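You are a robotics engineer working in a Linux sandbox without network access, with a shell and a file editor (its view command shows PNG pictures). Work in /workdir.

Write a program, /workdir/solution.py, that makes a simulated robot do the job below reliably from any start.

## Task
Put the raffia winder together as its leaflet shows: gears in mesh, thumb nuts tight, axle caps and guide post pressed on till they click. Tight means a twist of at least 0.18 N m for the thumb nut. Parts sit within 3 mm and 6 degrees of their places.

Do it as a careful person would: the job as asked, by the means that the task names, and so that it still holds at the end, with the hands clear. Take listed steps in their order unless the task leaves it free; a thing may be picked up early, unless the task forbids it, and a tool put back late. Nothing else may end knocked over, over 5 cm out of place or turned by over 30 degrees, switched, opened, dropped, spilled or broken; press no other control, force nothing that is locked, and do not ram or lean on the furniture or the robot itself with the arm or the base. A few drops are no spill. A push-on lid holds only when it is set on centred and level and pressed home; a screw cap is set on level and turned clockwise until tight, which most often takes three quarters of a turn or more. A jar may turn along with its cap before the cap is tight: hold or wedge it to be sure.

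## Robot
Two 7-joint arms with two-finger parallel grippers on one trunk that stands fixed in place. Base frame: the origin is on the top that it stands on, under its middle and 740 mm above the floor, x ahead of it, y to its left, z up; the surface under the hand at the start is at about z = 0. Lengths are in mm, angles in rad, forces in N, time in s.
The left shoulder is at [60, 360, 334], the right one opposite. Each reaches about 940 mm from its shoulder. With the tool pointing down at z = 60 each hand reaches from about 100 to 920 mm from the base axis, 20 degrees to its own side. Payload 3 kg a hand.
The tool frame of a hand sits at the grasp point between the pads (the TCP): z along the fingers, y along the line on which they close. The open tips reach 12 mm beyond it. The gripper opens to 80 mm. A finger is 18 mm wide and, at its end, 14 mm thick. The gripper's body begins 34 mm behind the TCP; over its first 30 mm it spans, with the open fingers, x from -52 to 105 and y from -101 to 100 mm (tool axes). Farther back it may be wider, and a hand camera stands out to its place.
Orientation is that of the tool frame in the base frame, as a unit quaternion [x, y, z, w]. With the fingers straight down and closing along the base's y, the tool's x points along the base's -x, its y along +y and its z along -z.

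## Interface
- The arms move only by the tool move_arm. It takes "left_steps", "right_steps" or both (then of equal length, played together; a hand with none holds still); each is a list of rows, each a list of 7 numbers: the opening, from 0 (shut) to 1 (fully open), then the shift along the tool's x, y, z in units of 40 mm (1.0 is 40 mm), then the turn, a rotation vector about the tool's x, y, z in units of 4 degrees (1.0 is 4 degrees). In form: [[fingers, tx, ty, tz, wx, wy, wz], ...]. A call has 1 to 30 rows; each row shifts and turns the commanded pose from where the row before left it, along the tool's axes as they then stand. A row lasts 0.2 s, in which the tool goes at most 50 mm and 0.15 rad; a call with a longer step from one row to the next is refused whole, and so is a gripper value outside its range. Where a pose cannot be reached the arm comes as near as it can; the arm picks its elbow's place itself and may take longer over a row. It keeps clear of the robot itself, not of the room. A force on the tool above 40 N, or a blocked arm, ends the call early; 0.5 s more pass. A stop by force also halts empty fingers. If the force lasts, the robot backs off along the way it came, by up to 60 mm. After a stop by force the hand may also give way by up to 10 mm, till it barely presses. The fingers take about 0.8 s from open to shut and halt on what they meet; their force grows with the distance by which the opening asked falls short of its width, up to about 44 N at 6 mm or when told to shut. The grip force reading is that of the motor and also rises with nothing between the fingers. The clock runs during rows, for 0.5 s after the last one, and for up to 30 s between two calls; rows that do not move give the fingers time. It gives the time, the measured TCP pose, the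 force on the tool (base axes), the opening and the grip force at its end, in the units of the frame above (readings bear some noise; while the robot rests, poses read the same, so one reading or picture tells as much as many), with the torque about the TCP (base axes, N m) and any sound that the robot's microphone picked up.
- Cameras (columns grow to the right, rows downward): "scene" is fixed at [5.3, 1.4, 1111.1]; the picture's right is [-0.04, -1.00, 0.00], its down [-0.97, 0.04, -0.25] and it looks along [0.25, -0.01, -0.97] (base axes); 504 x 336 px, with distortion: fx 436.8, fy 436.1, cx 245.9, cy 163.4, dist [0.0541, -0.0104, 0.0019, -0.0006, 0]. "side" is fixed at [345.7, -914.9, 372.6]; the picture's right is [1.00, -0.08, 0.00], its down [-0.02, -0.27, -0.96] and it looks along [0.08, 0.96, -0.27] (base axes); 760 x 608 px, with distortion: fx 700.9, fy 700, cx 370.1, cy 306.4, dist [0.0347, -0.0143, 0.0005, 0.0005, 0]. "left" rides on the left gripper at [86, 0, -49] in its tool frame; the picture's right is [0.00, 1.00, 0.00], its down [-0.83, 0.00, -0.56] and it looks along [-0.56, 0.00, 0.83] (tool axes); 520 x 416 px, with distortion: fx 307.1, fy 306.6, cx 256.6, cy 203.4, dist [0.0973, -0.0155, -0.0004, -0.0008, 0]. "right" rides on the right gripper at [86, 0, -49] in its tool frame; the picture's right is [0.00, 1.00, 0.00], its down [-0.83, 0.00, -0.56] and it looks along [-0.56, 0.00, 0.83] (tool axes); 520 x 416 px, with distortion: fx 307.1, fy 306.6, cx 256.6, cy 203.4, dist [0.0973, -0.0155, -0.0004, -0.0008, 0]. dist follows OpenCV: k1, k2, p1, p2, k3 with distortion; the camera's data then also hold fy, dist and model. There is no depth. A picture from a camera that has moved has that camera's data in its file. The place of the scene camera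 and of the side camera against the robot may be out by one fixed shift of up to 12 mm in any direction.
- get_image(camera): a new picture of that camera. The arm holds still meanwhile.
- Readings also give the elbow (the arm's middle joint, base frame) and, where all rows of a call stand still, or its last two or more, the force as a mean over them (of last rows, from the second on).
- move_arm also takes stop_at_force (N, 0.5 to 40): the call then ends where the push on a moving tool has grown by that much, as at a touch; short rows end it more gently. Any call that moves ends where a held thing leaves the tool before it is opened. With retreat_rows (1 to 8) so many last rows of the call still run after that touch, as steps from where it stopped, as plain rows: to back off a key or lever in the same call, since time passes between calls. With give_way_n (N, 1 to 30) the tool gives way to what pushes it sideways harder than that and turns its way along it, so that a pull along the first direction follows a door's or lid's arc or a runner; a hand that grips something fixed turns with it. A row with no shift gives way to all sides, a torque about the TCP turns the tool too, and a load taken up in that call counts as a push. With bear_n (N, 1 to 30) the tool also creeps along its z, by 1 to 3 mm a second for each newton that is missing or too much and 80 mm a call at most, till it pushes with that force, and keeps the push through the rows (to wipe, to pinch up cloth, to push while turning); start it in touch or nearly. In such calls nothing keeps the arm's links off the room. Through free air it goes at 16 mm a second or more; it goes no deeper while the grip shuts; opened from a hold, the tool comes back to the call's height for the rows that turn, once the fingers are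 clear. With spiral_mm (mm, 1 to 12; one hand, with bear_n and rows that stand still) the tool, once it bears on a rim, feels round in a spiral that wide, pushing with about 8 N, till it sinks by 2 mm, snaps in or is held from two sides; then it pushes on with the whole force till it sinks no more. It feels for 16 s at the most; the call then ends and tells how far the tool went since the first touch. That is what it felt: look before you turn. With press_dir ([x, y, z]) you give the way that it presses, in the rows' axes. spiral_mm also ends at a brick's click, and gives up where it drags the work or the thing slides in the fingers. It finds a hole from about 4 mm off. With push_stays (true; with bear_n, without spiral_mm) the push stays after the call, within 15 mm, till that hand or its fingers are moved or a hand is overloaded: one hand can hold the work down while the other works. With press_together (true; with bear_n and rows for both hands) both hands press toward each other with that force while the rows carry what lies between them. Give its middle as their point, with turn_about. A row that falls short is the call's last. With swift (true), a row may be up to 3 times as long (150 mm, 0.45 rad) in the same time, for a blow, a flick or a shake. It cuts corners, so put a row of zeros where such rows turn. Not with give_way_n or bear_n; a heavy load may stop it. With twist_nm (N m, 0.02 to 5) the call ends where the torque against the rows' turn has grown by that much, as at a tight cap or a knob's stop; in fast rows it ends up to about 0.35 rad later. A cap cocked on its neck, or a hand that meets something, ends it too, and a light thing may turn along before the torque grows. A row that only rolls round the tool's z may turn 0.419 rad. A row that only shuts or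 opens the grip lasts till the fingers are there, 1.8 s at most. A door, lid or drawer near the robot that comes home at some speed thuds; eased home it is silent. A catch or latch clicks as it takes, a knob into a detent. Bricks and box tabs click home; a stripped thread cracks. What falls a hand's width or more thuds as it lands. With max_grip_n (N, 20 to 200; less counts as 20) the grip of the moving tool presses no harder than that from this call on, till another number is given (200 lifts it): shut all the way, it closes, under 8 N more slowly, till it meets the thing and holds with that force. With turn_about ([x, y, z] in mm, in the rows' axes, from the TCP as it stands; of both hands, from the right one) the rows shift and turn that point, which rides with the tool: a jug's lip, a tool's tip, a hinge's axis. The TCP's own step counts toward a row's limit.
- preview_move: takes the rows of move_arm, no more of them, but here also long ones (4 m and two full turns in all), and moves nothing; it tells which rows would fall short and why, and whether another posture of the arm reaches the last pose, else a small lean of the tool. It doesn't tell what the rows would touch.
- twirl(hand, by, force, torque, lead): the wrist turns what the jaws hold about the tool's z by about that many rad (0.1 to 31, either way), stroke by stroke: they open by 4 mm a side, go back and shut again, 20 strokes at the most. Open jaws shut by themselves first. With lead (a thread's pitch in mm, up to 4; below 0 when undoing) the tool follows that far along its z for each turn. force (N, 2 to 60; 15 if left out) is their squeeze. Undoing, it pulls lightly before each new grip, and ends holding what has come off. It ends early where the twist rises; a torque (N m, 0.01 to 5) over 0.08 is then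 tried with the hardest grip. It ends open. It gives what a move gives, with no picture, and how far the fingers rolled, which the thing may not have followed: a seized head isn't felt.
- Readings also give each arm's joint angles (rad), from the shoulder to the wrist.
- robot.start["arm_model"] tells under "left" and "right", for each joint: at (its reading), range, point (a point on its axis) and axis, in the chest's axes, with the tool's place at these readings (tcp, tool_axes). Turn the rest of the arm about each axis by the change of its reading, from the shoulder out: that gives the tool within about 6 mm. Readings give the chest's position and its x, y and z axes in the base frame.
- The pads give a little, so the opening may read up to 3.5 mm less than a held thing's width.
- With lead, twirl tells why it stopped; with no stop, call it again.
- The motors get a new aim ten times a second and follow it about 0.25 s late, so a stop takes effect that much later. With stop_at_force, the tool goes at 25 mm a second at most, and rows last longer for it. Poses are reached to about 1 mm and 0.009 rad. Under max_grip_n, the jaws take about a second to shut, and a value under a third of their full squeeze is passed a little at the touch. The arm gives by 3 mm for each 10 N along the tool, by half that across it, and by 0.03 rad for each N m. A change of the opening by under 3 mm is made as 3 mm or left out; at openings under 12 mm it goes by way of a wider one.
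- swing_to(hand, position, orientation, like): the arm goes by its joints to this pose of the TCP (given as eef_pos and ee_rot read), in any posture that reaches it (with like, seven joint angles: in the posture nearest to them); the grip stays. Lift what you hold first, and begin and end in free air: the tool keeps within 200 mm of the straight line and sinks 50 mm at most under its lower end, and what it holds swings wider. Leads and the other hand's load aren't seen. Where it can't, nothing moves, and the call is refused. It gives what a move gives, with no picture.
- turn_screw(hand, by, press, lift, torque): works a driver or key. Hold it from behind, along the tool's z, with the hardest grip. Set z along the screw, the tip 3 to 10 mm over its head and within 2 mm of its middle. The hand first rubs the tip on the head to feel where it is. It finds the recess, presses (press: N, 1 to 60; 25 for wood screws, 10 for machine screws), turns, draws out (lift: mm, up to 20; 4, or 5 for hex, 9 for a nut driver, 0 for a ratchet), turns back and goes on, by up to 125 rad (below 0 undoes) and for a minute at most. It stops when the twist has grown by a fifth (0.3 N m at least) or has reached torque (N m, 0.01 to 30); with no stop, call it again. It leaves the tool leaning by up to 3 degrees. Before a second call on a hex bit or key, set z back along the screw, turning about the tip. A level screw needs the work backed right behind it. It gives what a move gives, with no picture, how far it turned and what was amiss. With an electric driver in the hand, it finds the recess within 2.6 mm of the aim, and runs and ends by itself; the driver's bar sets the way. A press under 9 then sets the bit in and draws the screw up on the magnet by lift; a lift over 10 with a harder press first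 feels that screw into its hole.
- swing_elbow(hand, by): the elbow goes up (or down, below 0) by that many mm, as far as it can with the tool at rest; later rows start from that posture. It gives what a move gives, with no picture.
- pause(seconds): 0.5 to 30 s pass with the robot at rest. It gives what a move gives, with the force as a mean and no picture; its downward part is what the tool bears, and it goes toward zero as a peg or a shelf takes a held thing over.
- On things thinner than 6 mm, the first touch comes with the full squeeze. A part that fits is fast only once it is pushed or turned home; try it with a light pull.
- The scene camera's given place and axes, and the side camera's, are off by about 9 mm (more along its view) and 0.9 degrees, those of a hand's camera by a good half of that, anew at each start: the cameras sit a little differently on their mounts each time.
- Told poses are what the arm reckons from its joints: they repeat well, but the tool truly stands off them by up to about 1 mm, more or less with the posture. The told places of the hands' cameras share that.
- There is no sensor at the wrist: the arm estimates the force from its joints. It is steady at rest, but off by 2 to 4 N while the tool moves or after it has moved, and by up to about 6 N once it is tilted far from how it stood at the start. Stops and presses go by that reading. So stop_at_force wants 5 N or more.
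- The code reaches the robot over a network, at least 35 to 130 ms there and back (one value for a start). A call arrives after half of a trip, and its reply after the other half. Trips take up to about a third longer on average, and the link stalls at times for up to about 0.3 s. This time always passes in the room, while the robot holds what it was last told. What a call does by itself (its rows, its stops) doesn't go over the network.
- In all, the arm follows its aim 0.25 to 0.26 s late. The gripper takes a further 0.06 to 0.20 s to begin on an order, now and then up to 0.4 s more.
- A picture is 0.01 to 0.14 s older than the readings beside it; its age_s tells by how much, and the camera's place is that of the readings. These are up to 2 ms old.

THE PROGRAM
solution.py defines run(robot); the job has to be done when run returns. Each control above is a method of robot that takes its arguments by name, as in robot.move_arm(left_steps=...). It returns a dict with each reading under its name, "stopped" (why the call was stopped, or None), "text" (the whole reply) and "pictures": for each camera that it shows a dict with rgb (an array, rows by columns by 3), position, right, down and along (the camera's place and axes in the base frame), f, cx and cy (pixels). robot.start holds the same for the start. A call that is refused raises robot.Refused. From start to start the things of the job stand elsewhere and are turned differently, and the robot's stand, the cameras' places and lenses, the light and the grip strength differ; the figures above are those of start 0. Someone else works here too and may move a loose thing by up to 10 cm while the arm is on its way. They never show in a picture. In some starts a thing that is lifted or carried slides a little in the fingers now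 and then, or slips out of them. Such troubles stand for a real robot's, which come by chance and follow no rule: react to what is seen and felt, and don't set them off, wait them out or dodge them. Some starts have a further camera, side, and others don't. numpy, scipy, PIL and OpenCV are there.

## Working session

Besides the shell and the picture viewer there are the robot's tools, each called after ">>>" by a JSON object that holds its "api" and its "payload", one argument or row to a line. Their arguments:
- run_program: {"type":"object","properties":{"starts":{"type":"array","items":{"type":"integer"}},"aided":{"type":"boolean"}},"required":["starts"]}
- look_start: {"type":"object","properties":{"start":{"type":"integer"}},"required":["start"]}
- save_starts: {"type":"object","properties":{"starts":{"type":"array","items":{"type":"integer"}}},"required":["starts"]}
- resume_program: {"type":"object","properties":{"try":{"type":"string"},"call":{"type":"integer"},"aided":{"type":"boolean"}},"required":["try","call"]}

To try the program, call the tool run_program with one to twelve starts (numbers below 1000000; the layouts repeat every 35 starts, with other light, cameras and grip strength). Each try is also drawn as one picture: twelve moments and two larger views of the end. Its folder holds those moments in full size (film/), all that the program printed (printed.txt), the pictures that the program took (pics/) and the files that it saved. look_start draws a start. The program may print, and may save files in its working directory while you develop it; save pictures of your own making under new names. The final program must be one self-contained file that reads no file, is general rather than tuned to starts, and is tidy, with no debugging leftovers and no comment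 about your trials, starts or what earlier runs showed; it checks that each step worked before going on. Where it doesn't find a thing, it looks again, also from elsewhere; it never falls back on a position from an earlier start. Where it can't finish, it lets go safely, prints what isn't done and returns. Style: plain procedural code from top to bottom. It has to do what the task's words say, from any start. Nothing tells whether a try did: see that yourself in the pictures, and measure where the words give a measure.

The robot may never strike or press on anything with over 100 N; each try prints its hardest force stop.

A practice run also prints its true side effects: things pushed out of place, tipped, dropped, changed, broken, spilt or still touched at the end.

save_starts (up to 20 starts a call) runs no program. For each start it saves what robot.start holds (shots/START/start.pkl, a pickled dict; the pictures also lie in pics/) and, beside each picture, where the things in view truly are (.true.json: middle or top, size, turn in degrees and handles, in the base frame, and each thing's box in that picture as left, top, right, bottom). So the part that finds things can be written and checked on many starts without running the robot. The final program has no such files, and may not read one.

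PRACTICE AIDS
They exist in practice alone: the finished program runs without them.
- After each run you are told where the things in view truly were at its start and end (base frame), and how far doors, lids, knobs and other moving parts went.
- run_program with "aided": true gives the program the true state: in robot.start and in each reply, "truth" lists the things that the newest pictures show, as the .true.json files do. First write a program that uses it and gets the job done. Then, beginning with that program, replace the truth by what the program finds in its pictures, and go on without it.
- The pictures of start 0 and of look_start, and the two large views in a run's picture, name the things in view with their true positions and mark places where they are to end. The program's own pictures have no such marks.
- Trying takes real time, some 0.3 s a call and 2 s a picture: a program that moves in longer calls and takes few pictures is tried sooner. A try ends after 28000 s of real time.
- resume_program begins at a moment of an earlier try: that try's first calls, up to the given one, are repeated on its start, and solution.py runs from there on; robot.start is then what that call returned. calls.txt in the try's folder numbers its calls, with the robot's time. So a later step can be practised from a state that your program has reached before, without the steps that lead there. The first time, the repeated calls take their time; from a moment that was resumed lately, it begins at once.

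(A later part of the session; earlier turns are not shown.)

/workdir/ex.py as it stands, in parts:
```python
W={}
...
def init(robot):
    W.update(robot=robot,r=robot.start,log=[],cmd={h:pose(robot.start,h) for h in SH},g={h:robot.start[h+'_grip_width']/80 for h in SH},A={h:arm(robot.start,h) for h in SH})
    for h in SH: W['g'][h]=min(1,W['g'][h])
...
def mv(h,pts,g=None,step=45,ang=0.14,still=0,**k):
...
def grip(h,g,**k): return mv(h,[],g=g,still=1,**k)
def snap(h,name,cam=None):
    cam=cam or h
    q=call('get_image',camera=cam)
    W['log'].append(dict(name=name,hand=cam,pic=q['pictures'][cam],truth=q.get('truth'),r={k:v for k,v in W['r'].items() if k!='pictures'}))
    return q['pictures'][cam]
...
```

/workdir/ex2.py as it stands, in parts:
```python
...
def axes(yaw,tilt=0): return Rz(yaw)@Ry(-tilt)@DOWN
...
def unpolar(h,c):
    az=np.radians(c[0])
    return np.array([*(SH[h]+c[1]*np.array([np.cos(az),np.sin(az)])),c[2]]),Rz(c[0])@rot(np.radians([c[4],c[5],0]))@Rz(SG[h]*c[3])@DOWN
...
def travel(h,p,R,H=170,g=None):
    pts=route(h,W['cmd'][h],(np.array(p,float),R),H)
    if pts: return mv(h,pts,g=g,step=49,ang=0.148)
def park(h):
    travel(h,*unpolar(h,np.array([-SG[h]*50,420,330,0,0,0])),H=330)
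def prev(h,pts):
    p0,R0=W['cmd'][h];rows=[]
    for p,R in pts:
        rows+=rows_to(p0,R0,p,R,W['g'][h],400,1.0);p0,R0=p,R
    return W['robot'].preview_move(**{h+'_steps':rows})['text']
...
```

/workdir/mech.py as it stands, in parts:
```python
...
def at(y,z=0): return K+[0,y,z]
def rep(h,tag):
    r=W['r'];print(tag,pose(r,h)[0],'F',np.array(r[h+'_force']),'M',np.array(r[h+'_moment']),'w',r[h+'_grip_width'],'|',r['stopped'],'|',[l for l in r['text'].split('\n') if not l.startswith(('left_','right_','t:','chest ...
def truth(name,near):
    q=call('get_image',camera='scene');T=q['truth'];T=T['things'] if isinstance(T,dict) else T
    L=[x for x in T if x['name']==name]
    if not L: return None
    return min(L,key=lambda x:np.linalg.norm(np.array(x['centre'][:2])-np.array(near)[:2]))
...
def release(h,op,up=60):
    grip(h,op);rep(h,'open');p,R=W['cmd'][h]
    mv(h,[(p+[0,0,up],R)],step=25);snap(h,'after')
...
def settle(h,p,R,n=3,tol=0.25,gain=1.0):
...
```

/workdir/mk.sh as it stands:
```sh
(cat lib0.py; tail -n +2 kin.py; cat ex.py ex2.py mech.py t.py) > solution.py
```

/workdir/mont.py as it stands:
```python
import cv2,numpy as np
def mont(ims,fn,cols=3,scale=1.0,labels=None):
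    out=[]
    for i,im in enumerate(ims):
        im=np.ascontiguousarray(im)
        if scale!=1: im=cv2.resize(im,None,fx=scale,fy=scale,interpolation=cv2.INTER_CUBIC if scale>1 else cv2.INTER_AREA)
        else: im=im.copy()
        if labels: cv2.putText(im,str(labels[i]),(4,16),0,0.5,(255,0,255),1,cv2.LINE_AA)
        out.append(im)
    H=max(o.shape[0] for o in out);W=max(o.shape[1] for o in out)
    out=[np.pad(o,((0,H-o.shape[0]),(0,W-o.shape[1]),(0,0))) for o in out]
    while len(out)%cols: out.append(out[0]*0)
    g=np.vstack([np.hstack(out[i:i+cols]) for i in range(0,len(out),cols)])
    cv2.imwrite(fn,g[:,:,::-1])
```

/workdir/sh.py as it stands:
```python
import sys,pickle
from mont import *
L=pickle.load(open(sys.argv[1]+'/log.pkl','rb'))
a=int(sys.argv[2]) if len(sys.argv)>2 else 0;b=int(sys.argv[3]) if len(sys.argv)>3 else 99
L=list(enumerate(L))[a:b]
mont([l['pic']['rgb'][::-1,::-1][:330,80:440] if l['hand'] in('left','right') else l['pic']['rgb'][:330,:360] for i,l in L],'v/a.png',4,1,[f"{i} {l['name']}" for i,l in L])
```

>>> {"api": "run_program", "payload": {
  "starts": [0],
  "aided": true
}}

```text
start 0: the program ran to its end; ended at 91 s after 59 calls; force stops 1, the hardest at 40 N; side effects: none; picture: runs/011_start0/film.png
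truly, at the start (base frame, mm): brass bush middle [229.0, -190.0, 5.0], turned 81.0 degrees; brass bush middle [347.0, 362.0, 5.0], turned 159.0 degrees; brass bush middle [308.0, -293.0, 5.0], turned -148.0 degrees; large gear middle [498.0, -368.0, 20.0], turned -146.0 degrees; small gear middle [231.0, -357.0, 20.0], turned -77.0 degrees; middle gear middle [374.0, -377.0, 9.0], turned 19.0 degrees; pillar middle [137.0, 217.0, 14.0], turned -54.0 degrees; pillar middle [178.0, 302.0, 14.0], turned -158.0 degrees; gear guard middle [500.0, 65.0, 15.0], turned -90.0 degrees; hand wheel middle [252.0, -92.0, 20.0], turned 174.0 degrees; reel middle [488.0, 344.0, 27.0], turned 20.0 degrees; card core middle [85.0, 220.0, 24.0], turned -173.0 degrees; top flange middle [216.0, 163.0, 9.0], turned -141.0 degrees; small raffia spool middle [179.0, 431.0, 25.0], turned -76.0 degrees; thumb nut middle [244.0, 78.0, 7.0], turned -33.0 degrees; thumb nut middle [393.0, -236.0, 7.0], turned 96.0 degrees
truly, at the end (base frame, mm): brass bush middle [385.0, 63.0, 23.0], turned 157.0 degrees; brass bush middle [385.0, 24.0, 23.0], turned 97.0 degrees; brass bush middle [385.0, -30.0, 23.0], turned -129.0 degrees; large gear middle [498.0, -368.0, 20.0], turned -146.0 degrees; small gear middle [231.0, -357.0, 20.0], turned -77.0 degrees; middle gear middle [374.0, -377.0, 9.0], turned 19.0 degrees; pillar middle [137.0, 217.0, 14.0], turned -54.0 degrees; pillar middle [178.0, 302.0, 14.0], turned -158.0 degrees; gear guard middle [500.0, 65.0, 15.0], turned -90.0 degrees; hand wheel middle [252.0, -92.0, 20.0], turned 174.0 degrees; reel middle [488.0, 344.0, 27.0], turned 20.0 degrees; card core middle [85.0, 220.0, 24.0], turned -173.0 degrees; top flange middle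 [216.0, 163.0, 9.0], turned -141.0 degrees; small raffia spool middle [179.0, 431.0, 25.0], turned -76.0 degrees; thumb nut middle [244.0, 78.0, 7.0], turned -33.0 degrees; thumb nut middle [393.0, -236.0, 7.0], turned 96.0 degrees
 0.4  0.2  0.4]
settle [-0.1  0.1 -1.8 -0.   0.2  0.4]
grip [ 308.2 -293.1   15.5] F [-1.5 -0.2  1.6] M [-0.29  0.02  0.13] w 17.3 | None | ["left joints allow a turn about the tool's z of: [4.189, -2.269]"]
settle [-0.1  0.9 -0.1 -0.2 -0.1 -0.1] [-0.1 -0.3  0.   0.4  0.4 -0.1] [-0.1 -0.2  0.2 -0.2 -0.   0.4]
down [385.9 -29.7  78.3] F [-2.8  0.   1.9] M [0.03 0.1  0.  ] w 16.7 | None | ["left joints allow a turn about the tool's z of: [4.189, -2.967]"]
2.1000000000000014
spiral [385.9 -30.   47.3] F [-0.2  0.3  0.3] M [-0.11  0.02  0.1 ] w 16.7 | stopped in row 3 (left hand): the force on the tool passed its limit at 40 N (the readings are from after the stop); the commanded pose is now the measured one | ["left joints allow a turn about the tool's z of: [4.189, -2.967]", 'stops so far: 1, the hardest at 40 N', 'stopped in row 3 (left hand): the force on the tool passed its limit at 40 N (the readings are from after the stop); the commanded pose is now the measured one']
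6.199999999999996
open [386.  -30.   47.3] F [-0.4  0.6  0.3] M [-0.13  0.    0.11] w 29.6 | None | ["left joints allow a turn about the tool's z of: [4.189, -2.967]", 'stops so far: 1, the hardest at 40 N']
settle [ 0.7  0.1  0.2  0.  -8.9 -0.1] [-0.5 -0.4 -0.1  0.1  0.   0.1] [-0.5 -0.3 -0.1  0.1  0.   0.1] [ 0.5  0.8 -0.1  0.1  0.   0.1]
settle [ 0.4  0.6 -1.9  0.1  0.1  0.1] [ 0.5  0.5 -0.2 -0.3 -0.2 -0.1] [-0.3 -0.2 -0.1  0.2 -0.2 -0.1] [-0.3 -0.1 -0.1 -0.3  0.3  0.1]
grip [347.3 362.1  13.6] F [ 0.8 -0.4 -0.5] M [ 0.    0.15 -0.03] w 16.8 | None | ["left joints allow a turn about the tool's z of: [2.443, -3.142]", 'stops so far: 1, the hardest at 40 N']
settle [-0.2  0.4 -0.1 -0.1 -0.1 -0.1] [-0.2  0.4 -0.1 -0.1 -0.1 -0.1] [-0.4 -0.4  0.2 -0.1 -0.1 -0.1] [ 0.7 -0.7  0.3  0.1  0.4  0.4]
down [385.2  24.2  32. ] F [-1.   0.6  3.2] M [-0.04  0.02  0.21] w 16.8 | stopped in row 3 (left hand): it sank and bears again, or is held from two sides; the commanded pose is now the measured one | ["left joints allow a turn about the tool's z of: [3.142, -2.443]", 'the left tool went since the first touch: [-0.7, 0.5, -25.1]', 'stops so far: 1, the hardest at 40 N', 'stopped in row 3 (left hand): it sank and bears again, or is held from two sides; the commanded pose is now the measured one']
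4.799999999999997
open [385.2  24.3  31.9] F [-1.   0.6  2.4] M [-0.05  0.01  0.2 ] w 29.9 | None | ["left joints allow a turn about the tool's z of: [3.142, -2.443]", 'stops so far: 1, the hardest at 40 N']
```

```bash
cd /workdir && sed -e 's/"left joints allow[^"]*"//' runs/011_start0/printed.txt | cut -c1-600; python sh.py runs/011_start0
```

```text
settle [ 0.1  1.   0.4  0.  -0.2 -0. ] [-0.4 -0.3  0.2  0.1 -0.1 -0.2] [ 0.  -0.1 -0.6  0.2  0.4  0.4]
settle [ 0.2 -0.3 -2.   0.   0.4  0.2] [-0.8  0.2 -0.6 -0.1 -0.1 -0.2] [ 0.5 -0.1  0.4 -0.1 -0.1 -0.2] [ 0.6  0.2 -0.8 -0.1 -0.1  0.4]
grip [ 228.4 -190.1   14.3] F [0.4 1.3 1.1] M [-0.18  0.13  0.09] w 16.8 | None | []
settle [0.1 1.  0.2 0.  0.  0.2] [ 0.1  0.1  0.1  0.   0.  -0.3]
down [385.2  63.9 110. ] F [1.3 5.9 2.7] M [-0.25  0.11  0.12] w 16.8 | None | []
3.700000000000003
open [385.1  63.8 109.9] F [0.6 1.1 1.2] M [-0.27  0.11  0.12] w 29.9 | None | []
settle [-0.1  0.7  0.  -0.2  0.1  0. ] [-0.2  0.3  0.  -0.2  0.1 -0.1] [ 0.3 -0.3  0.2  0.3 -0.4 -0.1] [ 0.3 -0.2  0.1  0.4  0.2  0.4]
settle [-0.1  0.1 -1.8 -0.   0.2  0.4]
grip [ 308.2 -293.1   15.5] F [-1.5 -0.2  1.6] M [-0.29  0.02  0.13] w 17.3 | None | []
settle [-0.1  0.9 -0.1 -0.2 -0.1 -0.1] [-0.1 -0.3  0.   0.4  0.4 -0.1] [-0.1 -0.2  0.2 -0.2 -0.   0.4]
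down [385.9 -29.7  78.3] F [-2.8  0.   1.9] M [0.03 0.1  0.  ] w 16.7 | None | []
2.1000000000000014
spiral [385.9 -30.   47.3] F [-0.2  0.3  0.3] M [-0.11  0.02  0.1 ] w 16.7 | stopped in row 3 (left hand): the force on the tool passed its limit at 40 N (the readings are from after the stop); the commanded pose is now the measured one | [, 'stops so far: 1, the hardest at 40 N', 'stopped in row 3 (left hand): the force on the tool passed its limit at 40 N (the readings are from after the stop); the commanded pose is now the measured one']
6.199999999999996
open [386.  -30.   47.3] F [-0.4  0.6  0.3] M [-0.13  0.    0.11] w 29.6 | None | [, 'stops so far: 1, the hardest at 40 N']
settle [ 0.7  0.1  0.2  0.  -8.9 -0.1] [-0.5 -0.4 -0.1  0.1  0.   0.1] [-0.5 -0.3 -0.1  0.1  0.   0.1] [ 0.5  0.8 -0.1  0.1  0.   0.1]
settle [ 0.4  0.6 -1.9  0.1  0.1  0.1] [ 0.5  0.5 -0.2 -0.3 -0.2 -0.1] [-0.3 -0.2 -0.1  0.2 -0.2 -0.1] [-0.3 -0.1 -0.1 -0.3  0.3  0.1]
grip [347.3 362.1  13.6] F [ 0.8 -0.4 -0.5] M [ 0.    0.15 -0.03] w 16.8 | None | [, 'stops so far: 1, the hardest at 40 N']
settle [-0.2  0.4 -0.1 -0.1 -0.1 -0.1] [-0.2  0.4 -0.1 -0.1 -0.1 -0.1] [-0.4 -0.4  0.2 -0.1 -0.1 -0.1] [ 0.7 -0.7  0.3  0.1  0.4  0.4]
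down [385.2  24.2  32. ] F [-1.   0.6  3.2] M [-0.04  0.02  0.21] w 16.8 | stopped in row 3 (left hand): it sank and bears again, or is held from two sides; the commanded pose is now the measured one | [, 'the left tool went since the first touch: [-0.7, 0.5, -25.1]', 'stops so far: 1, the hardest at 40 N', 'stopped in row 3 (left hand): it sank and bears again, or is held from two sides; the commanded pose is now the measured one']
4.799999999999997
open [385.2  24.3  31.9] F [-1.   0.6  2.4] M [-0.05  0.01  0.2 ] w 29.9 | None | [, 'stops so far: 1, the hardest at 40 N']
```

```bash
cd /workdir && head -3 runs/010_start0/printed.txt | cut -c1-150; tail -3 runs/011_start0/calls.txt | cut -c1-200
sed -i "s/,A={h:arm(robot.start,h) for h in SH})/)/" ex.py
python - <<'EOF'
s=open('mech.py').read()
s=s.replace("""r['stopped'],'|',[l for l in r['text'].split('\\n') if not l.startswith(('left_','right_','t:','chest'))])""","""(r['stopped'] or '')[15:110],'|',[l for l in r['text'].split('\\n') if not l.startswith(('left_','right_','t:','chest','left joints','right joints','stop'))],'t',r['t'])""")
s+='''
def go(h,p,R,H=190,g=None,up=8):
    p=np.array(p,float)
    travel(h,p+[0,0,up],R,H=H,g=g);mv(h,[(p,R)],step=15,still=2);settle(h,p,R,n=1,tol=0.5)
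def down(h,dz,**k):
    p0,R0=W['cmd'][h];return mv(h,[(p0-[0,0,dz],R0)],**k)
def take(h,c,z,yaw,tilt=0,op=40,**k):
    go(h,[c[0],c[1],z],axes(yaw,tilt),g=op,up=50);grip(h,0,**k);rep(h,'grip');down(h,-40,step=25);snap(h,'held')
def put(h,y,ztip,zend,yaw,op,x=0):
    go(h,at(y,ztip+3)+[x,0,0],axes(yaw));snap(h,'above')
    down(h,ztip+3-zend,step=3,stop_at_force=10);rep(h,'down');snap(h,'down')
    if op: release(h,op)
'''
open('mech.py','w').write(s)
EOF
cat > t.py <<'EOF'
def main():
    h='left'
    take(h,(231,-357),26,-77)   # small gear yaw -77
    put(h,-2,139+26,110,-60,32)  # gear yaw -60
    g=truth('small gear',at(-2));print(g)
    park('left');h='right'
    # mesh: small tooth phase relative to direction of the middle gear (-90)
    ps=(g['yaw']+90)/36 if g else 30/36
    # middle: tooth at yaw+11.25 ; relative to direction +90 must be 0.5-ps
    want=90+(0.5-ps)*22.5
    take(h,(374,-377),23,0,0)
    y=-60;y+=(want-(19+11.25+y)+11.25)%22.5-11.25;print('yaw',y)
    put(h,-41,46+23,28+23-1,y,32)
    g=truth('middle gear',at(-41));print(g)
    pm=(g['yaw']+11.25+90)/22.5
    want=90+(0.5-pm)*18
    take(h,(498,-368),26,0,0)
    y=-50;y+=(want-(-146+y)+9)%18-9;print('yaw',y)
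    put(h,-95,84+26,28+26-1,y,32)
    take(h,(137,217),30,90)
    put(h,52,63+30,18+30-1,90,30)
    take(h,(178,302),30,80)
    put(h,-158,63+30,18+30-1,90,30)
    take(h,(500,65-14),22,90,op=60)
    put(h,-53-14,139+10,47+10-1,90,54)
EOF
sh mk.sh
```

```text
(0, 40) [  1.4 -40.  -27.1] : the force on the tool changed by as much as was asked; the c
(0, 80) [ -0.5 -79.4 -34.5] : the force on the tool changed by as much as was asked; the c
!! short left [385. 143. 170.] [384.5 142.2 102.7] stopped in row 1 (left hand): the force on the tool passed its limit at 40 N (the readings are from
57 89.9 s move_arm
58 91.1 s move_arm
59 91.2 s get_image
```

>>> {"api": "resume_program", "payload": {
  "try": "011_start0",
  "call": 59,
  "aided": true
}}

```text
start 0: the program ran to its end; ended at 225 s after 92 calls; force stops 4, the hardest at 47 N; side effects: none; picture: runs/012_start0/film.png
truly, at the start (base frame, mm): brass bush middle [229.0, -190.0, 5.0], turned 81.0 degrees; brass bush middle [347.0, 362.0, 5.0], turned 159.0 degrees; brass bush middle [308.0, -293.0, 5.0], turned -148.0 degrees; large gear middle [498.0, -368.0, 20.0], turned -146.0 degrees; small gear middle [231.0, -357.0, 20.0], turned -77.0 degrees; middle gear middle [374.0, -377.0, 9.0], turned 19.0 degrees; pillar middle [137.0, 217.0, 14.0], turned -54.0 degrees; pillar middle [178.0, 302.0, 14.0], turned -158.0 degrees; gear guard middle [500.0, 65.0, 15.0], turned -90.0 degrees; hand wheel middle [252.0, -92.0, 20.0], turned 174.0 degrees; reel middle [488.0, 344.0, 27.0], turned 20.0 degrees; card core middle [85.0, 220.0, 24.0], turned -173.0 degrees; top flange middle [216.0, 163.0, 9.0], turned -141.0 degrees; small raffia spool middle [179.0, 431.0, 25.0],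 turned -76.0 degrees; thumb nut middle [244.0, 78.0, 7.0], turned -33.0 degrees; thumb nut middle [393.0, -236.0, 7.0], turned 96.0 degrees
truly, at the end (base frame, mm): brass bush middle [385.0, 63.0, 23.0], turned 157.0 degrees; brass bush middle [385.0, 24.0, 23.0], turned 97.0 degrees; brass bush middle [385.0, -30.0, 23.0], turned -129.0 degrees; large gear middle [385.0, -30.0, 48.0], turned 167.0 degrees; small gear middle [231.0, -357.0, 20.0], turned -77.0 degrees; middle gear middle [385.0, 24.0, 37.0], turned -29.0 degrees; pillar middle [138.0, 216.0, 14.0], turned -61.0 degrees; pillar middle [178.0, 302.0, 14.0], turned -158.0 degrees; gear guard middle [384.0, 12.0, 48.0], turned -90.0 degrees; hand wheel middle [252.0, -92.0, 20.0], turned 174.0 degrees; reel middle [488.0, 344.0, 27.0], turned 20.0 degrees; card core middle [80.0, 214.0, 24.0], turned 170.0 degrees; top flange middle [216.0, 163.0, 9.0], turned -141.0 degrees; small raffia spool middle [179.0, 431.0, 25.0], turned -76.0 degrees; thumb nut middle [244.0, 78.0, 7.0], turned -33.0 degrees; thumb nut middle [393.0, -236.0, 7.0], turned 96.0 degrees
he stop); the commanded pose is now the measured one
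!! short right [137. 217.  30.] [137.5 218.7  40.9] stopped in row 3 (right hand): the force on the tool passed its limit at 40 N (the readings are from after the stop); the commanded pose is now the measured one stopped in row 3 (right hand): the force on the tool passed its limit at 40 N (the readings are from after the stop); the commanded pose is now the measured one
settle [ -0.6  -3.4 -28.9  -0.7  -1.5  -0.2] [ -0.5  -1.7 -10.9   0.2  -0.4  -0. ]
grip [137.5 218.7  41.1] F [ 0.5  0.9 -1.2] M [ 0.03 -0.02  0.26] w 0.0 |  | [] t 172.2
settle [ 0.1 -0.5 -0.9 -0.4  0.1 -0.2] [ 0.   0.6  0.2  0.1  0.1 -0.2]
down [384.6 116.9  74.3] F [ 0.3 -1.4 -0.2] M [ 0.16 -0.09  0.19] w 0.0 | 10 (right hand): the force on the tool changed by as much as was asked; the commanded pose now  | [] t 181.9
open [384.6 116.9  74.3] F [ 0.7 -1.5 -0.6] M [ 0.16 -0.08  0.2 ] w 29.9 |  | [] t 183.2
!! short right [178. 302.  80.] [209.5 284.8 189.4] None stops so far: 3, the hardest at 47 N
!! short right [178. 302.  30.] [209.6 284.7 188.4] None stops so far: 3, the hardest at 47 N
!! short right [178. 302.  30.] [209.6 284.8 188.6] None stops so far: 3, the hardest at 47 N
settle [ -31.6   17.3 -158.4    0.     0.2   -1.2] [ -31.6   17.2 -158.6    0.     0.2   -1.2]
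grip [209.6 284.8 188.5] F [-0.6 -1.4 -0.6] M [ 0.2  -0.14  0.15] w 0.0 |  | [] t 190.1
settle [ 2.   0.7 -0.2 -0.  -0.2  0.3] [ 0.  -0.2  0.1 -0.  -0.2 -0.2]
down [385.2 -93.5  74.5] F [-0.4 -1.4  1.4] M [ 0.26 -0.09  0.23] w 0.0 | 10 (right hand): the force on the tool changed by as much as was asked; the commanded pose now  | [] t 200.0
open [385.2 -93.5  74.5] F [ 0.4 -0.7 -0.6] M [ 0.26 -0.11  0.24] w 29.9 |  | [] t 201.3
!! short right [500.  51.  22.] [500.3  52.4  29.4] stopped in row 6 (right hand): the force on the tool passed its limit at 40 N (the readings are from after the stop); the commanded pose is now the measured one stopped in row 6 (right hand): the force on the tool passed its limit at 40 N (the readings are from after the stop); the commanded pose is now the measured one
settle [-0.3 -1.4 -7.4  0.2  1.5 -0. ] [ 1.1 -1.3 -1.8  0.   0.6 -0. ]
grip [499.   51.5  24. ] F [-1.  -0.8  4.7] M [ 0.18 -0.15  0.25] w 43.2 |  | [] t 210.0
settle [ 0.2  0.3 -0.9 -0.1 -0.2 -0.1]
down [384.6  -1.7  57.4] F [-0.3 -0.5 -1.4] M [ 0.01 -0.09  0.12] w 43.2 |  | [] t 222.5
open [384.6  -1.7  57.4] F [-0.4 -0.8 -1. ] M [ 0.01 -0.09  0.12] w 54.2 |  | [] t 223.6
```

```bash
cd /workdir && cut -c1-220 runs/012_start0/printed.txt | head -32; python sh.py runs/012_start0
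```

```text
!! short left [ 231. -357.   76.] [ 267.9 -312.6  191.4] None stops so far: 1, the hardest at 40 N
!! short left [ 231. -357.   26.] [ 253.5 -329.   129.2] None stops so far: 1, the hardest at 40 N
!! short left [ 231. -357.   26.] [ 253.7 -328.9  129.5] None stops so far: 1, the hardest at 40 N
settle [ -22.5  -28.  -103.2    0.     0.    -1.3] [ -22.7  -28.1 -103.5    0.1    0.1   -1.3]
grip [ 253.7 -328.9  129.5] F [ 2.2 -0.5  1.7] M [-0.02  0.37  0.07] w 0.0 |  | [] t 100.4
settle [-0.1 -0.3  0.2 -0.1  0.2  0.3]
down [385.1  63.  149.2] F [0.2 0.8 2.1] M [-0.08  0.02 -0.04] w 0.0 | 9 (left hand): the force on the tool changed by as much as was asked; the commanded pose now li | [] t 109.1
open [385.1  63.  149.2] F [0.2 0.  1.5] M [-0.07  0.03 -0.04] w 32.0 |  | [] t 110.4
{'name': 'small gear', 'centre': [231.0, -357.0, 20.0], 'size': [35.0, 34.0, 40.0], 'yaw': -77.0, 'tilt': 0, 'foot_top_z': [0.0, 40.0]}
settle [ 2.   1.   0.5  0.2  0.  -0.2] [-0.4  0.1 -0.2 -0.2  0.   0.3]
grip [ 374.4 -377.1   23.2] F [-0.4  1.6  0.1] M [-0.18 -0.13  0.11] w 18.9 |  | [] t 124.8
yaw -49.625
settle [ 1.8 -0.5  0.2  0.   0.  -0.1] [-0.2  0.7  0.3  0.   0.  -0.1]
down [385.6  23.8  51.4] F [-2.1 -2.8  4.6] M [ 0.13 -0.29  0.22] w 18.7 |  | [] t 136.1
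open [385.5  23.8  51.3] F [-1.1 -1.   0.7] M [ 0.13 -0.3   0.23] w 31.6 |  | [] t 137.6
{'name': 'middle gear', 'centre': [385.0, 24.0, 37.0], 'size': [53.0, 53.0, 18.0], 'yaw': -29.0, 'tilt': 0, 'foot_top_z': [28.0, 46.0]}
settle [ 2.   0.3  1.  -0.1  0.  -0.1] [ 0.   0.3 -0.2 -0.1  0.  -0.1]
grip [ 497.9 -368.3   26.1] F [-0.7 -0.8 -1. ] M [ 0.   -0.22  0.04] w 19.7 |  | [] t 148.0
yaw -46.80000000000001
settle [ 2.4  0.3  0.4  0.2 -0.2  0.1] [-0.6  0.1  0.8 -0.2  0.1 -0.1]
down [385.5 -30.8  54. ] F [ 0.3 -4.2  4.8] M [ 0.01 -0.14  0.1 ] w 19.7 |  | [] t 159.8
open [385.3 -30.9  53.9] F [ 0.9 -0.1  0. ] M [ 0.01 -0.18  0.1 ] w 31.6 |  | [] t 161.4
!! short right [137. 217.  30.] [137.6 220.4  58.9] stopped in row 5 (right hand): the force on the tool passed its limit at 47 N (the readings are from after the stop); the commanded pose is now the measured one stopped
!! short right [137. 217.  30.] [137.5 218.7  40.9] stopped in row 3 (right hand): the force on the tool passed its limit at 40 N (the readings are from after the stop); the commanded pose is now the measured one stopped
settle [ -0.6  -3.4 -28.9  -0.7  -1.5  -0.2] [ -0.5  -1.7 -10.9   0.2  -0.4  -0. ]
grip [137.5 218.7  41.1] F [ 0.5  0.9 -1.2] M [ 0.03 -0.02  0.26] w 0.0 |  | [] t 172.2
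settle [ 0.1 -0.5 -0.9 -0.4  0.1 -0.2] [ 0.   0.6  0.2  0.1  0.1 -0.2]
down [384.6 116.9  74.3] F [ 0.3 -1.4 -0.2] M [ 0.16 -0.09  0.19] w 0.0 | 10 (right hand): the force on the tool changed by as much as was asked; the commanded pose now  | [] t 181.9
open [384.6 116.9  74.3] F [ 0.7 -1.5 -0.6] M [ 0.16 -0.08  0.2 ] w 29.9 |  | [] t 183.2
!! short right [178. 302.  80.] [209.5 284.8 189.4] None stops so far: 3, the hardest at 47 N
!! short right [178. 302.  30.] [209.6 284.7 188.4] None stops so far: 3, the hardest at 47 N
!! short right [178. 302.  30.] [209.6 284.8 188.6] None stops so far: 3, the hardest at 47 N
```

View /workdir/runs/012_start0/film.png

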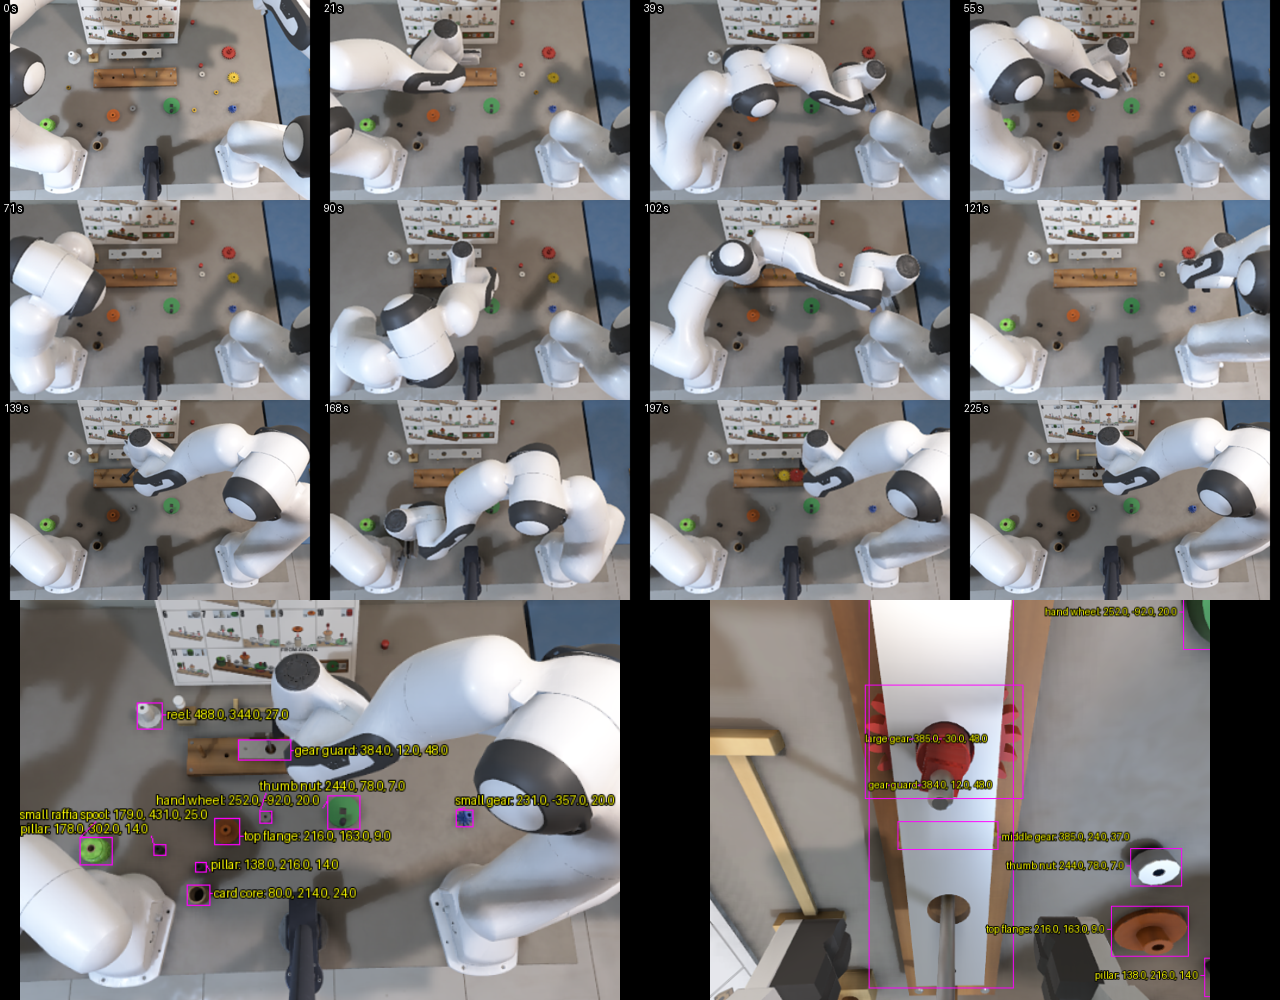

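```bash
cd /workdir && cat > hard.py <<'EOF'
import json,numpy as np,cv2
im=np.full((900,1400,3),255,np.uint8)
P=lambda x,y:(int(700-y),int(760-x))
rows=[]
for s in range(35):
    T=json.load(open(f'shots/{s}/pics/000_scene.true.json'))['things']
    seen={}
    for cam in ('scene','left','right','side'):
        try:
            for x in json.load(open(f'shots/{s}/pics/000_{cam}.true.json'))['things']: seen[(x['name'],tuple(x['centre']))]=x
        except FileNotFoundError: pass
    for x in seen.values():
        c=np.array(x['centre'][:2])
        if x['name']=='gear guard': continue
        d=[np.linalg.norm(c-[60,y]) for y in (360,-360)];n=int(np.argmin(d));v=c-[60,(360,-360)[n]]
        az=np.degrees(np.arctan2(v[1]*(1,-1)[n],v[0]))
        cv2.circle(im,P(*c),int(x['size'][0]/2),(0,0,0),1)
        if min(d)<235: rows.append((round(min(d)),round(az),round(max(d)),s,x['name'],'LR'[n]))
    if len(seen)!=16: print(s,len(seen),end='; ')
for y in (360,-360):
    for r in (135,200,280): cv2.circle(im,P(60,y),r,(0,0,255),1)
    cv2.circle(im,P(60,y),790,(255,0,0),1)
cv2.imwrite('v/a.png',im)
print(len(rows))
print([r for r in sorted(rows) if r[2]>700])
EOF
python hard.py
```

```text
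105
[(135, 36, 807, 23, 'hand wheel', 'R'), (139, 31, 800, 0, 'small raffia spool', 'L'), (142, 77, 859, 15, 'hand wheel', 'R'), (149, 33, 811, 25, 'large gear', 'R'), (158, 3, 745, 23, 'small raffia spool', 'L'), (159, -4, 728, 28, 'brass bush', 'L'), (161, -12, 704, 33, 'card core', 'L'), (161, 7, 756, 33, 'thumb nut', 'R'), (165, -2, 733, 34, 'large gear', 'R'), (169, -3, 732, 22, 'brass bush', 'R'), (171, -1, 737, 0, 'small gear', 'R'), (174, -11, 707, 18, 'thumb nut', 'R'), (176, 48, 860, 19, 'large gear', 'R'), (177, 7, 764, 24, 'reel', 'L'), (179, 5, 757, 17, 'small gear', 'R'), (181, -2, 738, 8, 'reel', 'L'), (188, -6, 724, 20, 'small gear', 'R'), (189, 23, 813, 6, 'pillar', 'L'), (197, 15, 795, 21, 'thumb nut', 'R'), (199, 34, 846, 14, 'reel', 'L'), (201, 43, 870, 21, 'middle gear', 'R'), (202, -5, 732, 13, 'top flange', 'L'), (202, 20, 811, 30, 'small gear', 'L'), (210, 9, 780, 1, 'hand wheel', 'R'), (213, 3, 761, 4, 'small gear', 'R'), (213, 36, 862, 31, 'hand wheel', 'R'), (222, 1, 757, 21, 'card core', 'L'), (222, 4, 769, 29, 'top flange', 'L'), (225, 10, 791, 3, 'middle gear', 'R'), (227, 2, 762, 4, 'reel', 'L'), (231, -6, 732, 31, 'brass bush', 'R')]
```

View /workdir/v/a.png

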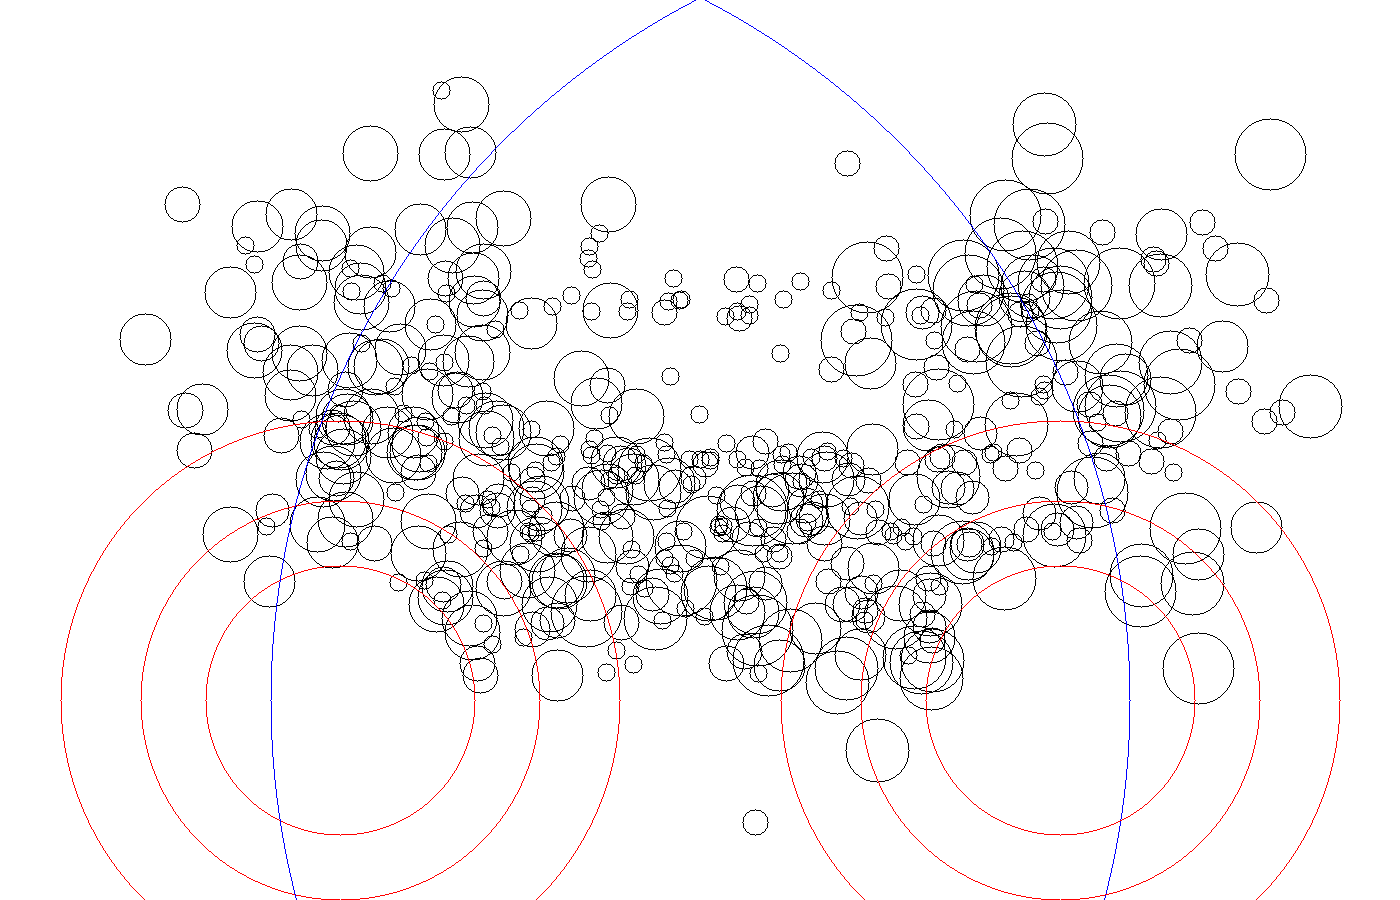

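```bash
cd /workdir && cat > t.py <<'EOF'
def short(h,pts):
    t=prev(h,pts)
    return t
def main():
    park('left');h='right'
    for rel in (0,180,90):
        travel(h,*unpolar(h,np.array([0,400,200,rel,0,0])),H=300)
        for r in (130,150,175,200,230,260):
            for lean in (0,10,20,30,40,50,60):
                if rel==90 and lean>30: continue
                t=short(h,[unpolar(h,np.array([0,400,150,rel,0,lean])),unpolar(h,np.array([0,r+40,60,rel,0,lean])),unpolar(h,np.array([0,r,20,rel,0,lean]))])
                print(rel,r,lean,t.replace('\n',' '))
EOF
sh mk.sh
```

```text
(no output)
```

>>> {"api": "run_program", "payload": {
  "starts": [0],
  "aided": true
}}

```text
start 0: the program ran to its end; ended at 29 s after 112 calls; force stops 0; side effects: none; picture: runs/013_start0/film.png
truly, at the start (base frame, mm): brass bush middle [229.0, -190.0, 5.0], turned 81.0 degrees; brass bush middle [347.0, 362.0, 5.0], turned 159.0 degrees; brass bush middle [308.0, -293.0, 5.0], turned -148.0 degrees; large gear middle [498.0, -368.0, 20.0], turned -146.0 degrees; small gear middle [231.0, -357.0, 20.0], turned -77.0 degrees; middle gear middle [374.0, -377.0, 9.0], turned 19.0 degrees; pillar middle [137.0, 217.0, 14.0], turned -54.0 degrees; pillar middle [178.0, 302.0, 14.0], turned -158.0 degrees; gear guard middle [500.0, 65.0, 15.0], turned -90.0 degrees; hand wheel middle [252.0, -92.0, 20.0], turned 174.0 degrees; reel middle [488.0, 344.0, 27.0], turned 20.0 degrees; card core middle [85.0, 220.0, 24.0], turned -173.0 degrees; top flange middle [216.0, 163.0, 9.0], turned -141.0 degrees; small raffia spool middle [179.0, 431.0, 25.0], turned -76.0 degrees; thumb nut middle [244.0, 78.0, 7.0], turned -33.0 degrees; thumb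 nut middle [393.0, -236.0, 7.0], turned 96.0 degrees
truly, at the end (base frame, mm): brass bush middle [229.0, -190.0, 5.0], turned 81.0 degrees; brass bush middle [347.0, 362.0, 5.0], turned 159.0 degrees; brass bush middle [308.0, -293.0, 5.0], turned -148.0 degrees; large gear middle [498.0, -368.0, 20.0], turned -146.0 degrees; small gear middle [231.0, -357.0, 20.0], turned -77.0 degrees; middle gear middle [374.0, -377.0, 9.0], turned 19.0 degrees; pillar middle [137.0, 217.0, 14.0], turned -54.0 degrees; pillar middle [178.0, 302.0, 14.0], turned -158.0 degrees; gear guard middle [500.0, 65.0, 15.0], turned -90.0 degrees; hand wheel middle [252.0, -92.0, 20.0], turned 174.0 degrees; reel middle [488.0, 344.0, 27.0], turned 20.0 degrees; card core middle [85.0, 220.0, 24.0], turned -173.0 degrees; top flange middle [216.0, 163.0, 9.0], turned -141.0 degrees; small raffia spool middle [179.0, 431.0, 25.0], turned -76.0 degrees; thumb nut middle [244.0, 78.0, 7.0], turned -33.0 degrees; thumb nut middle [393.0, -236.0, 7.0], turned 96.0 degrees
robot's body; short by 14.0 mm and 0.0 rad; no clear posture reaches the last pose from here)
90 130 30 right hand would fall short: row 2, 3 (row 2: joint 4 at its end (1 is at the shoulder); short by 12.0 mm and 0.0 rad; no clear posture reaches the last pose from here)
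90 150 0 right hand would fall short: row 2, 3 (row 2: joint 4 at its end (1 is at the shoulder); short by 69.0 mm and 0.0 rad; no clear posture reaches the last pose from here)
90 150 10 right hand would fall short: row 2, 3 (row 2: joint 4 at its end (1 is at the shoulder); short by 32.0 mm and 0.0 rad; no clear posture reaches the last pose from here)
90 150 20 right hand would fall short: row 3 (row 3: the arm would meet the robot's body; short by 45.0 mm and 0.0 rad; no clear posture reaches the last pose from here; it does with the tool turned by [0.0, 0.524, 0.0] rad about the base axes)
90 150 30 right hand would fall short: row 3 (row 3: joint 4 at its end (1 is at the shoulder); short by 35.0 mm and 0.0 rad; no clear posture reaches the last pose from here; it does with the tool turned by [0.0, 0.262, 0.0] rad about the base axes)
90 175 0 right hand would fall short: row 2, 3 (row 2: joint 4 at its end (1 is at the shoulder); short by 38.0 mm and 0.0 rad; no clear posture reaches the last pose from here; it does with the tool turned by [0.0, 0.524, 0.0] rad about the base axes)
90 175 10 right hand would fall short: row 3 (row 3: the arm would meet the robot's body; short by 51.0 mm and 0.0 rad; no clear posture reaches the last pose from here; it does with the tool turned by [0.0, 0.262, 0.0] rad about the base axes)
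90 175 20 right hand would fall short: row 3 (row 3: the arm would meet the robot's body; short by 9.0 mm and 0.0 rad; no clear posture reaches the last pose from here; it does with the tool turned by [-0.175, 0.192, 0.07] rad about the base axes)
90 175 30 every row is in reach
90 200 0 right hand would fall short: row 3 (row 3: the arm would meet the robot's body; short by 8.0 mm and 0.0 rad; no clear posture reaches the last pose from here; it does with the tool turned by [-0.192, 0.192, 0.0] rad about the base axes)
90 200 10 every row is in reach
90 200 20 every row is in reach
90 200 30 every row is in reach
90 230 0 every row is in reach
90 230 10 every row is in reach
90 230 20 every row is in reach
90 230 30 every row is in reach
90 260 0 every row is in reach
90 260 10 every row is in reach
90 260 20 every row is in reach
90 260 30 every row is in reach
```

```bash
cd /workdir && cat > cmp.py <<'EOF'
import sys,re
last=None
for l in open(sys.argv[1]):
    m=re.match(r'((?:-?\d+ )+)(.*)',l)
    if not m: print('\n'+l.strip()[:200],end=''); continue
    k=m.group(1).split();t=m.group(2)
    if k[:-1]!=last: print('\n',*k[:-1],end=': ');last=k[:-1]
    if 'every row' in t: s='OK'
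    else:
        w=re.search(r'\(row (\d+): (.*?);.*?short by ([\d.]+)',t)
        s='r%s %s %s%s'%(w.group(1),w.group(2).replace("the arm would meet the robot's ",'').replace("the arm would meet ",'').replace('joint ','j')[:9].replace(' at its',''),w.group(3)[:-2],'' if 'no clear posture' in t else '*')
    print(f'{k[-1]}={s}',end=' | ')
EOF
python cmp.py runs/013_start0/printed.txt
```

```text
 0 130: 0=r2 j4 93 | 10=r2 body 56 | 20=r2 body 14 | 30=r3 body 44 | 40=r3 body 20 | 50=OK | 60=OK | 
 0 150: 0=r2 j4 69 | 10=r2 j4 32 | 20=r3 body 42 | 30=r3 body 16 | 40=OK | 50=OK | 60=OK | 
 0 175: 0=r2 j4 36 | 10=r3 body 51 | 20=r3 body 8 | 30=OK | 40=OK | 50=OK | 60=OK | 
 0 200: 0=r3 body 15 | 10=OK | 20=OK | 30=OK | 40=OK | 50=OK | 60=OK | 
 0 230: 0=OK | 10=OK | 20=OK | 30=OK | 40=OK | 50=OK | 60=OK | 
 0 260: 0=OK | 10=OK | 20=OK | 30=OK | 40=OK | 50=OK | 60=OK | 
 180 130: 0=r2 body 119 | 10=r2 j4 96 | 20=r2 j4, 7 at  39 | 30=r3 j4, 7 at  44* | 40=OK | 50=OK | 60=OK | 
 180 150: 0=r2 body 99 | 10=r2 j4 76* | 20=r2 j4 35* | 30=OK | 40=OK | 50=OK | 60=OK | 
 180 175: 0=r2 body 73* | 10=r2 j4, 7 at  32* | 20=r3 j4, 7 at  33* | 30=OK | 40=OK | 50=OK | 60=OK | 
 180 200: 0=r2 body 47* | 10=r3 j4, 7 at  57* | 20=OK | 30=OK | 40=OK | 50=OK | 60=OK | 
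 180 230: 0=r2 j4, 7 at  8* | 10=OK | 20=OK | 30=OK | 40=OK | 50=OK | 60=OK | 
 180 260: 0=OK | 10=OK | 20=OK | 30=OK | 40=OK | 50=OK | 60=OK | 
 90 130: 0=r2 j4 93 | 10=r2 body 56 | 20=r2 body 14 | 30=r2 j4 12 | 
 90 150: 0=r2 j4 69 | 10=r2 j4 32 | 20=r3 body 45 | 30=r3 j4 35 | 
 90 175: 0=r2 j4 38 | 10=r3 body 51 | 20=r3 body 9 | 30=OK | 
 90 200: 0=r3 body 8 | 10=OK | 20=OK | 30=OK | 
 90 230: 0=OK | 10=OK | 20=OK | 30=OK | 
 90 260: 0=OK | 10=OK | 20=OK | 30=OK | 
```

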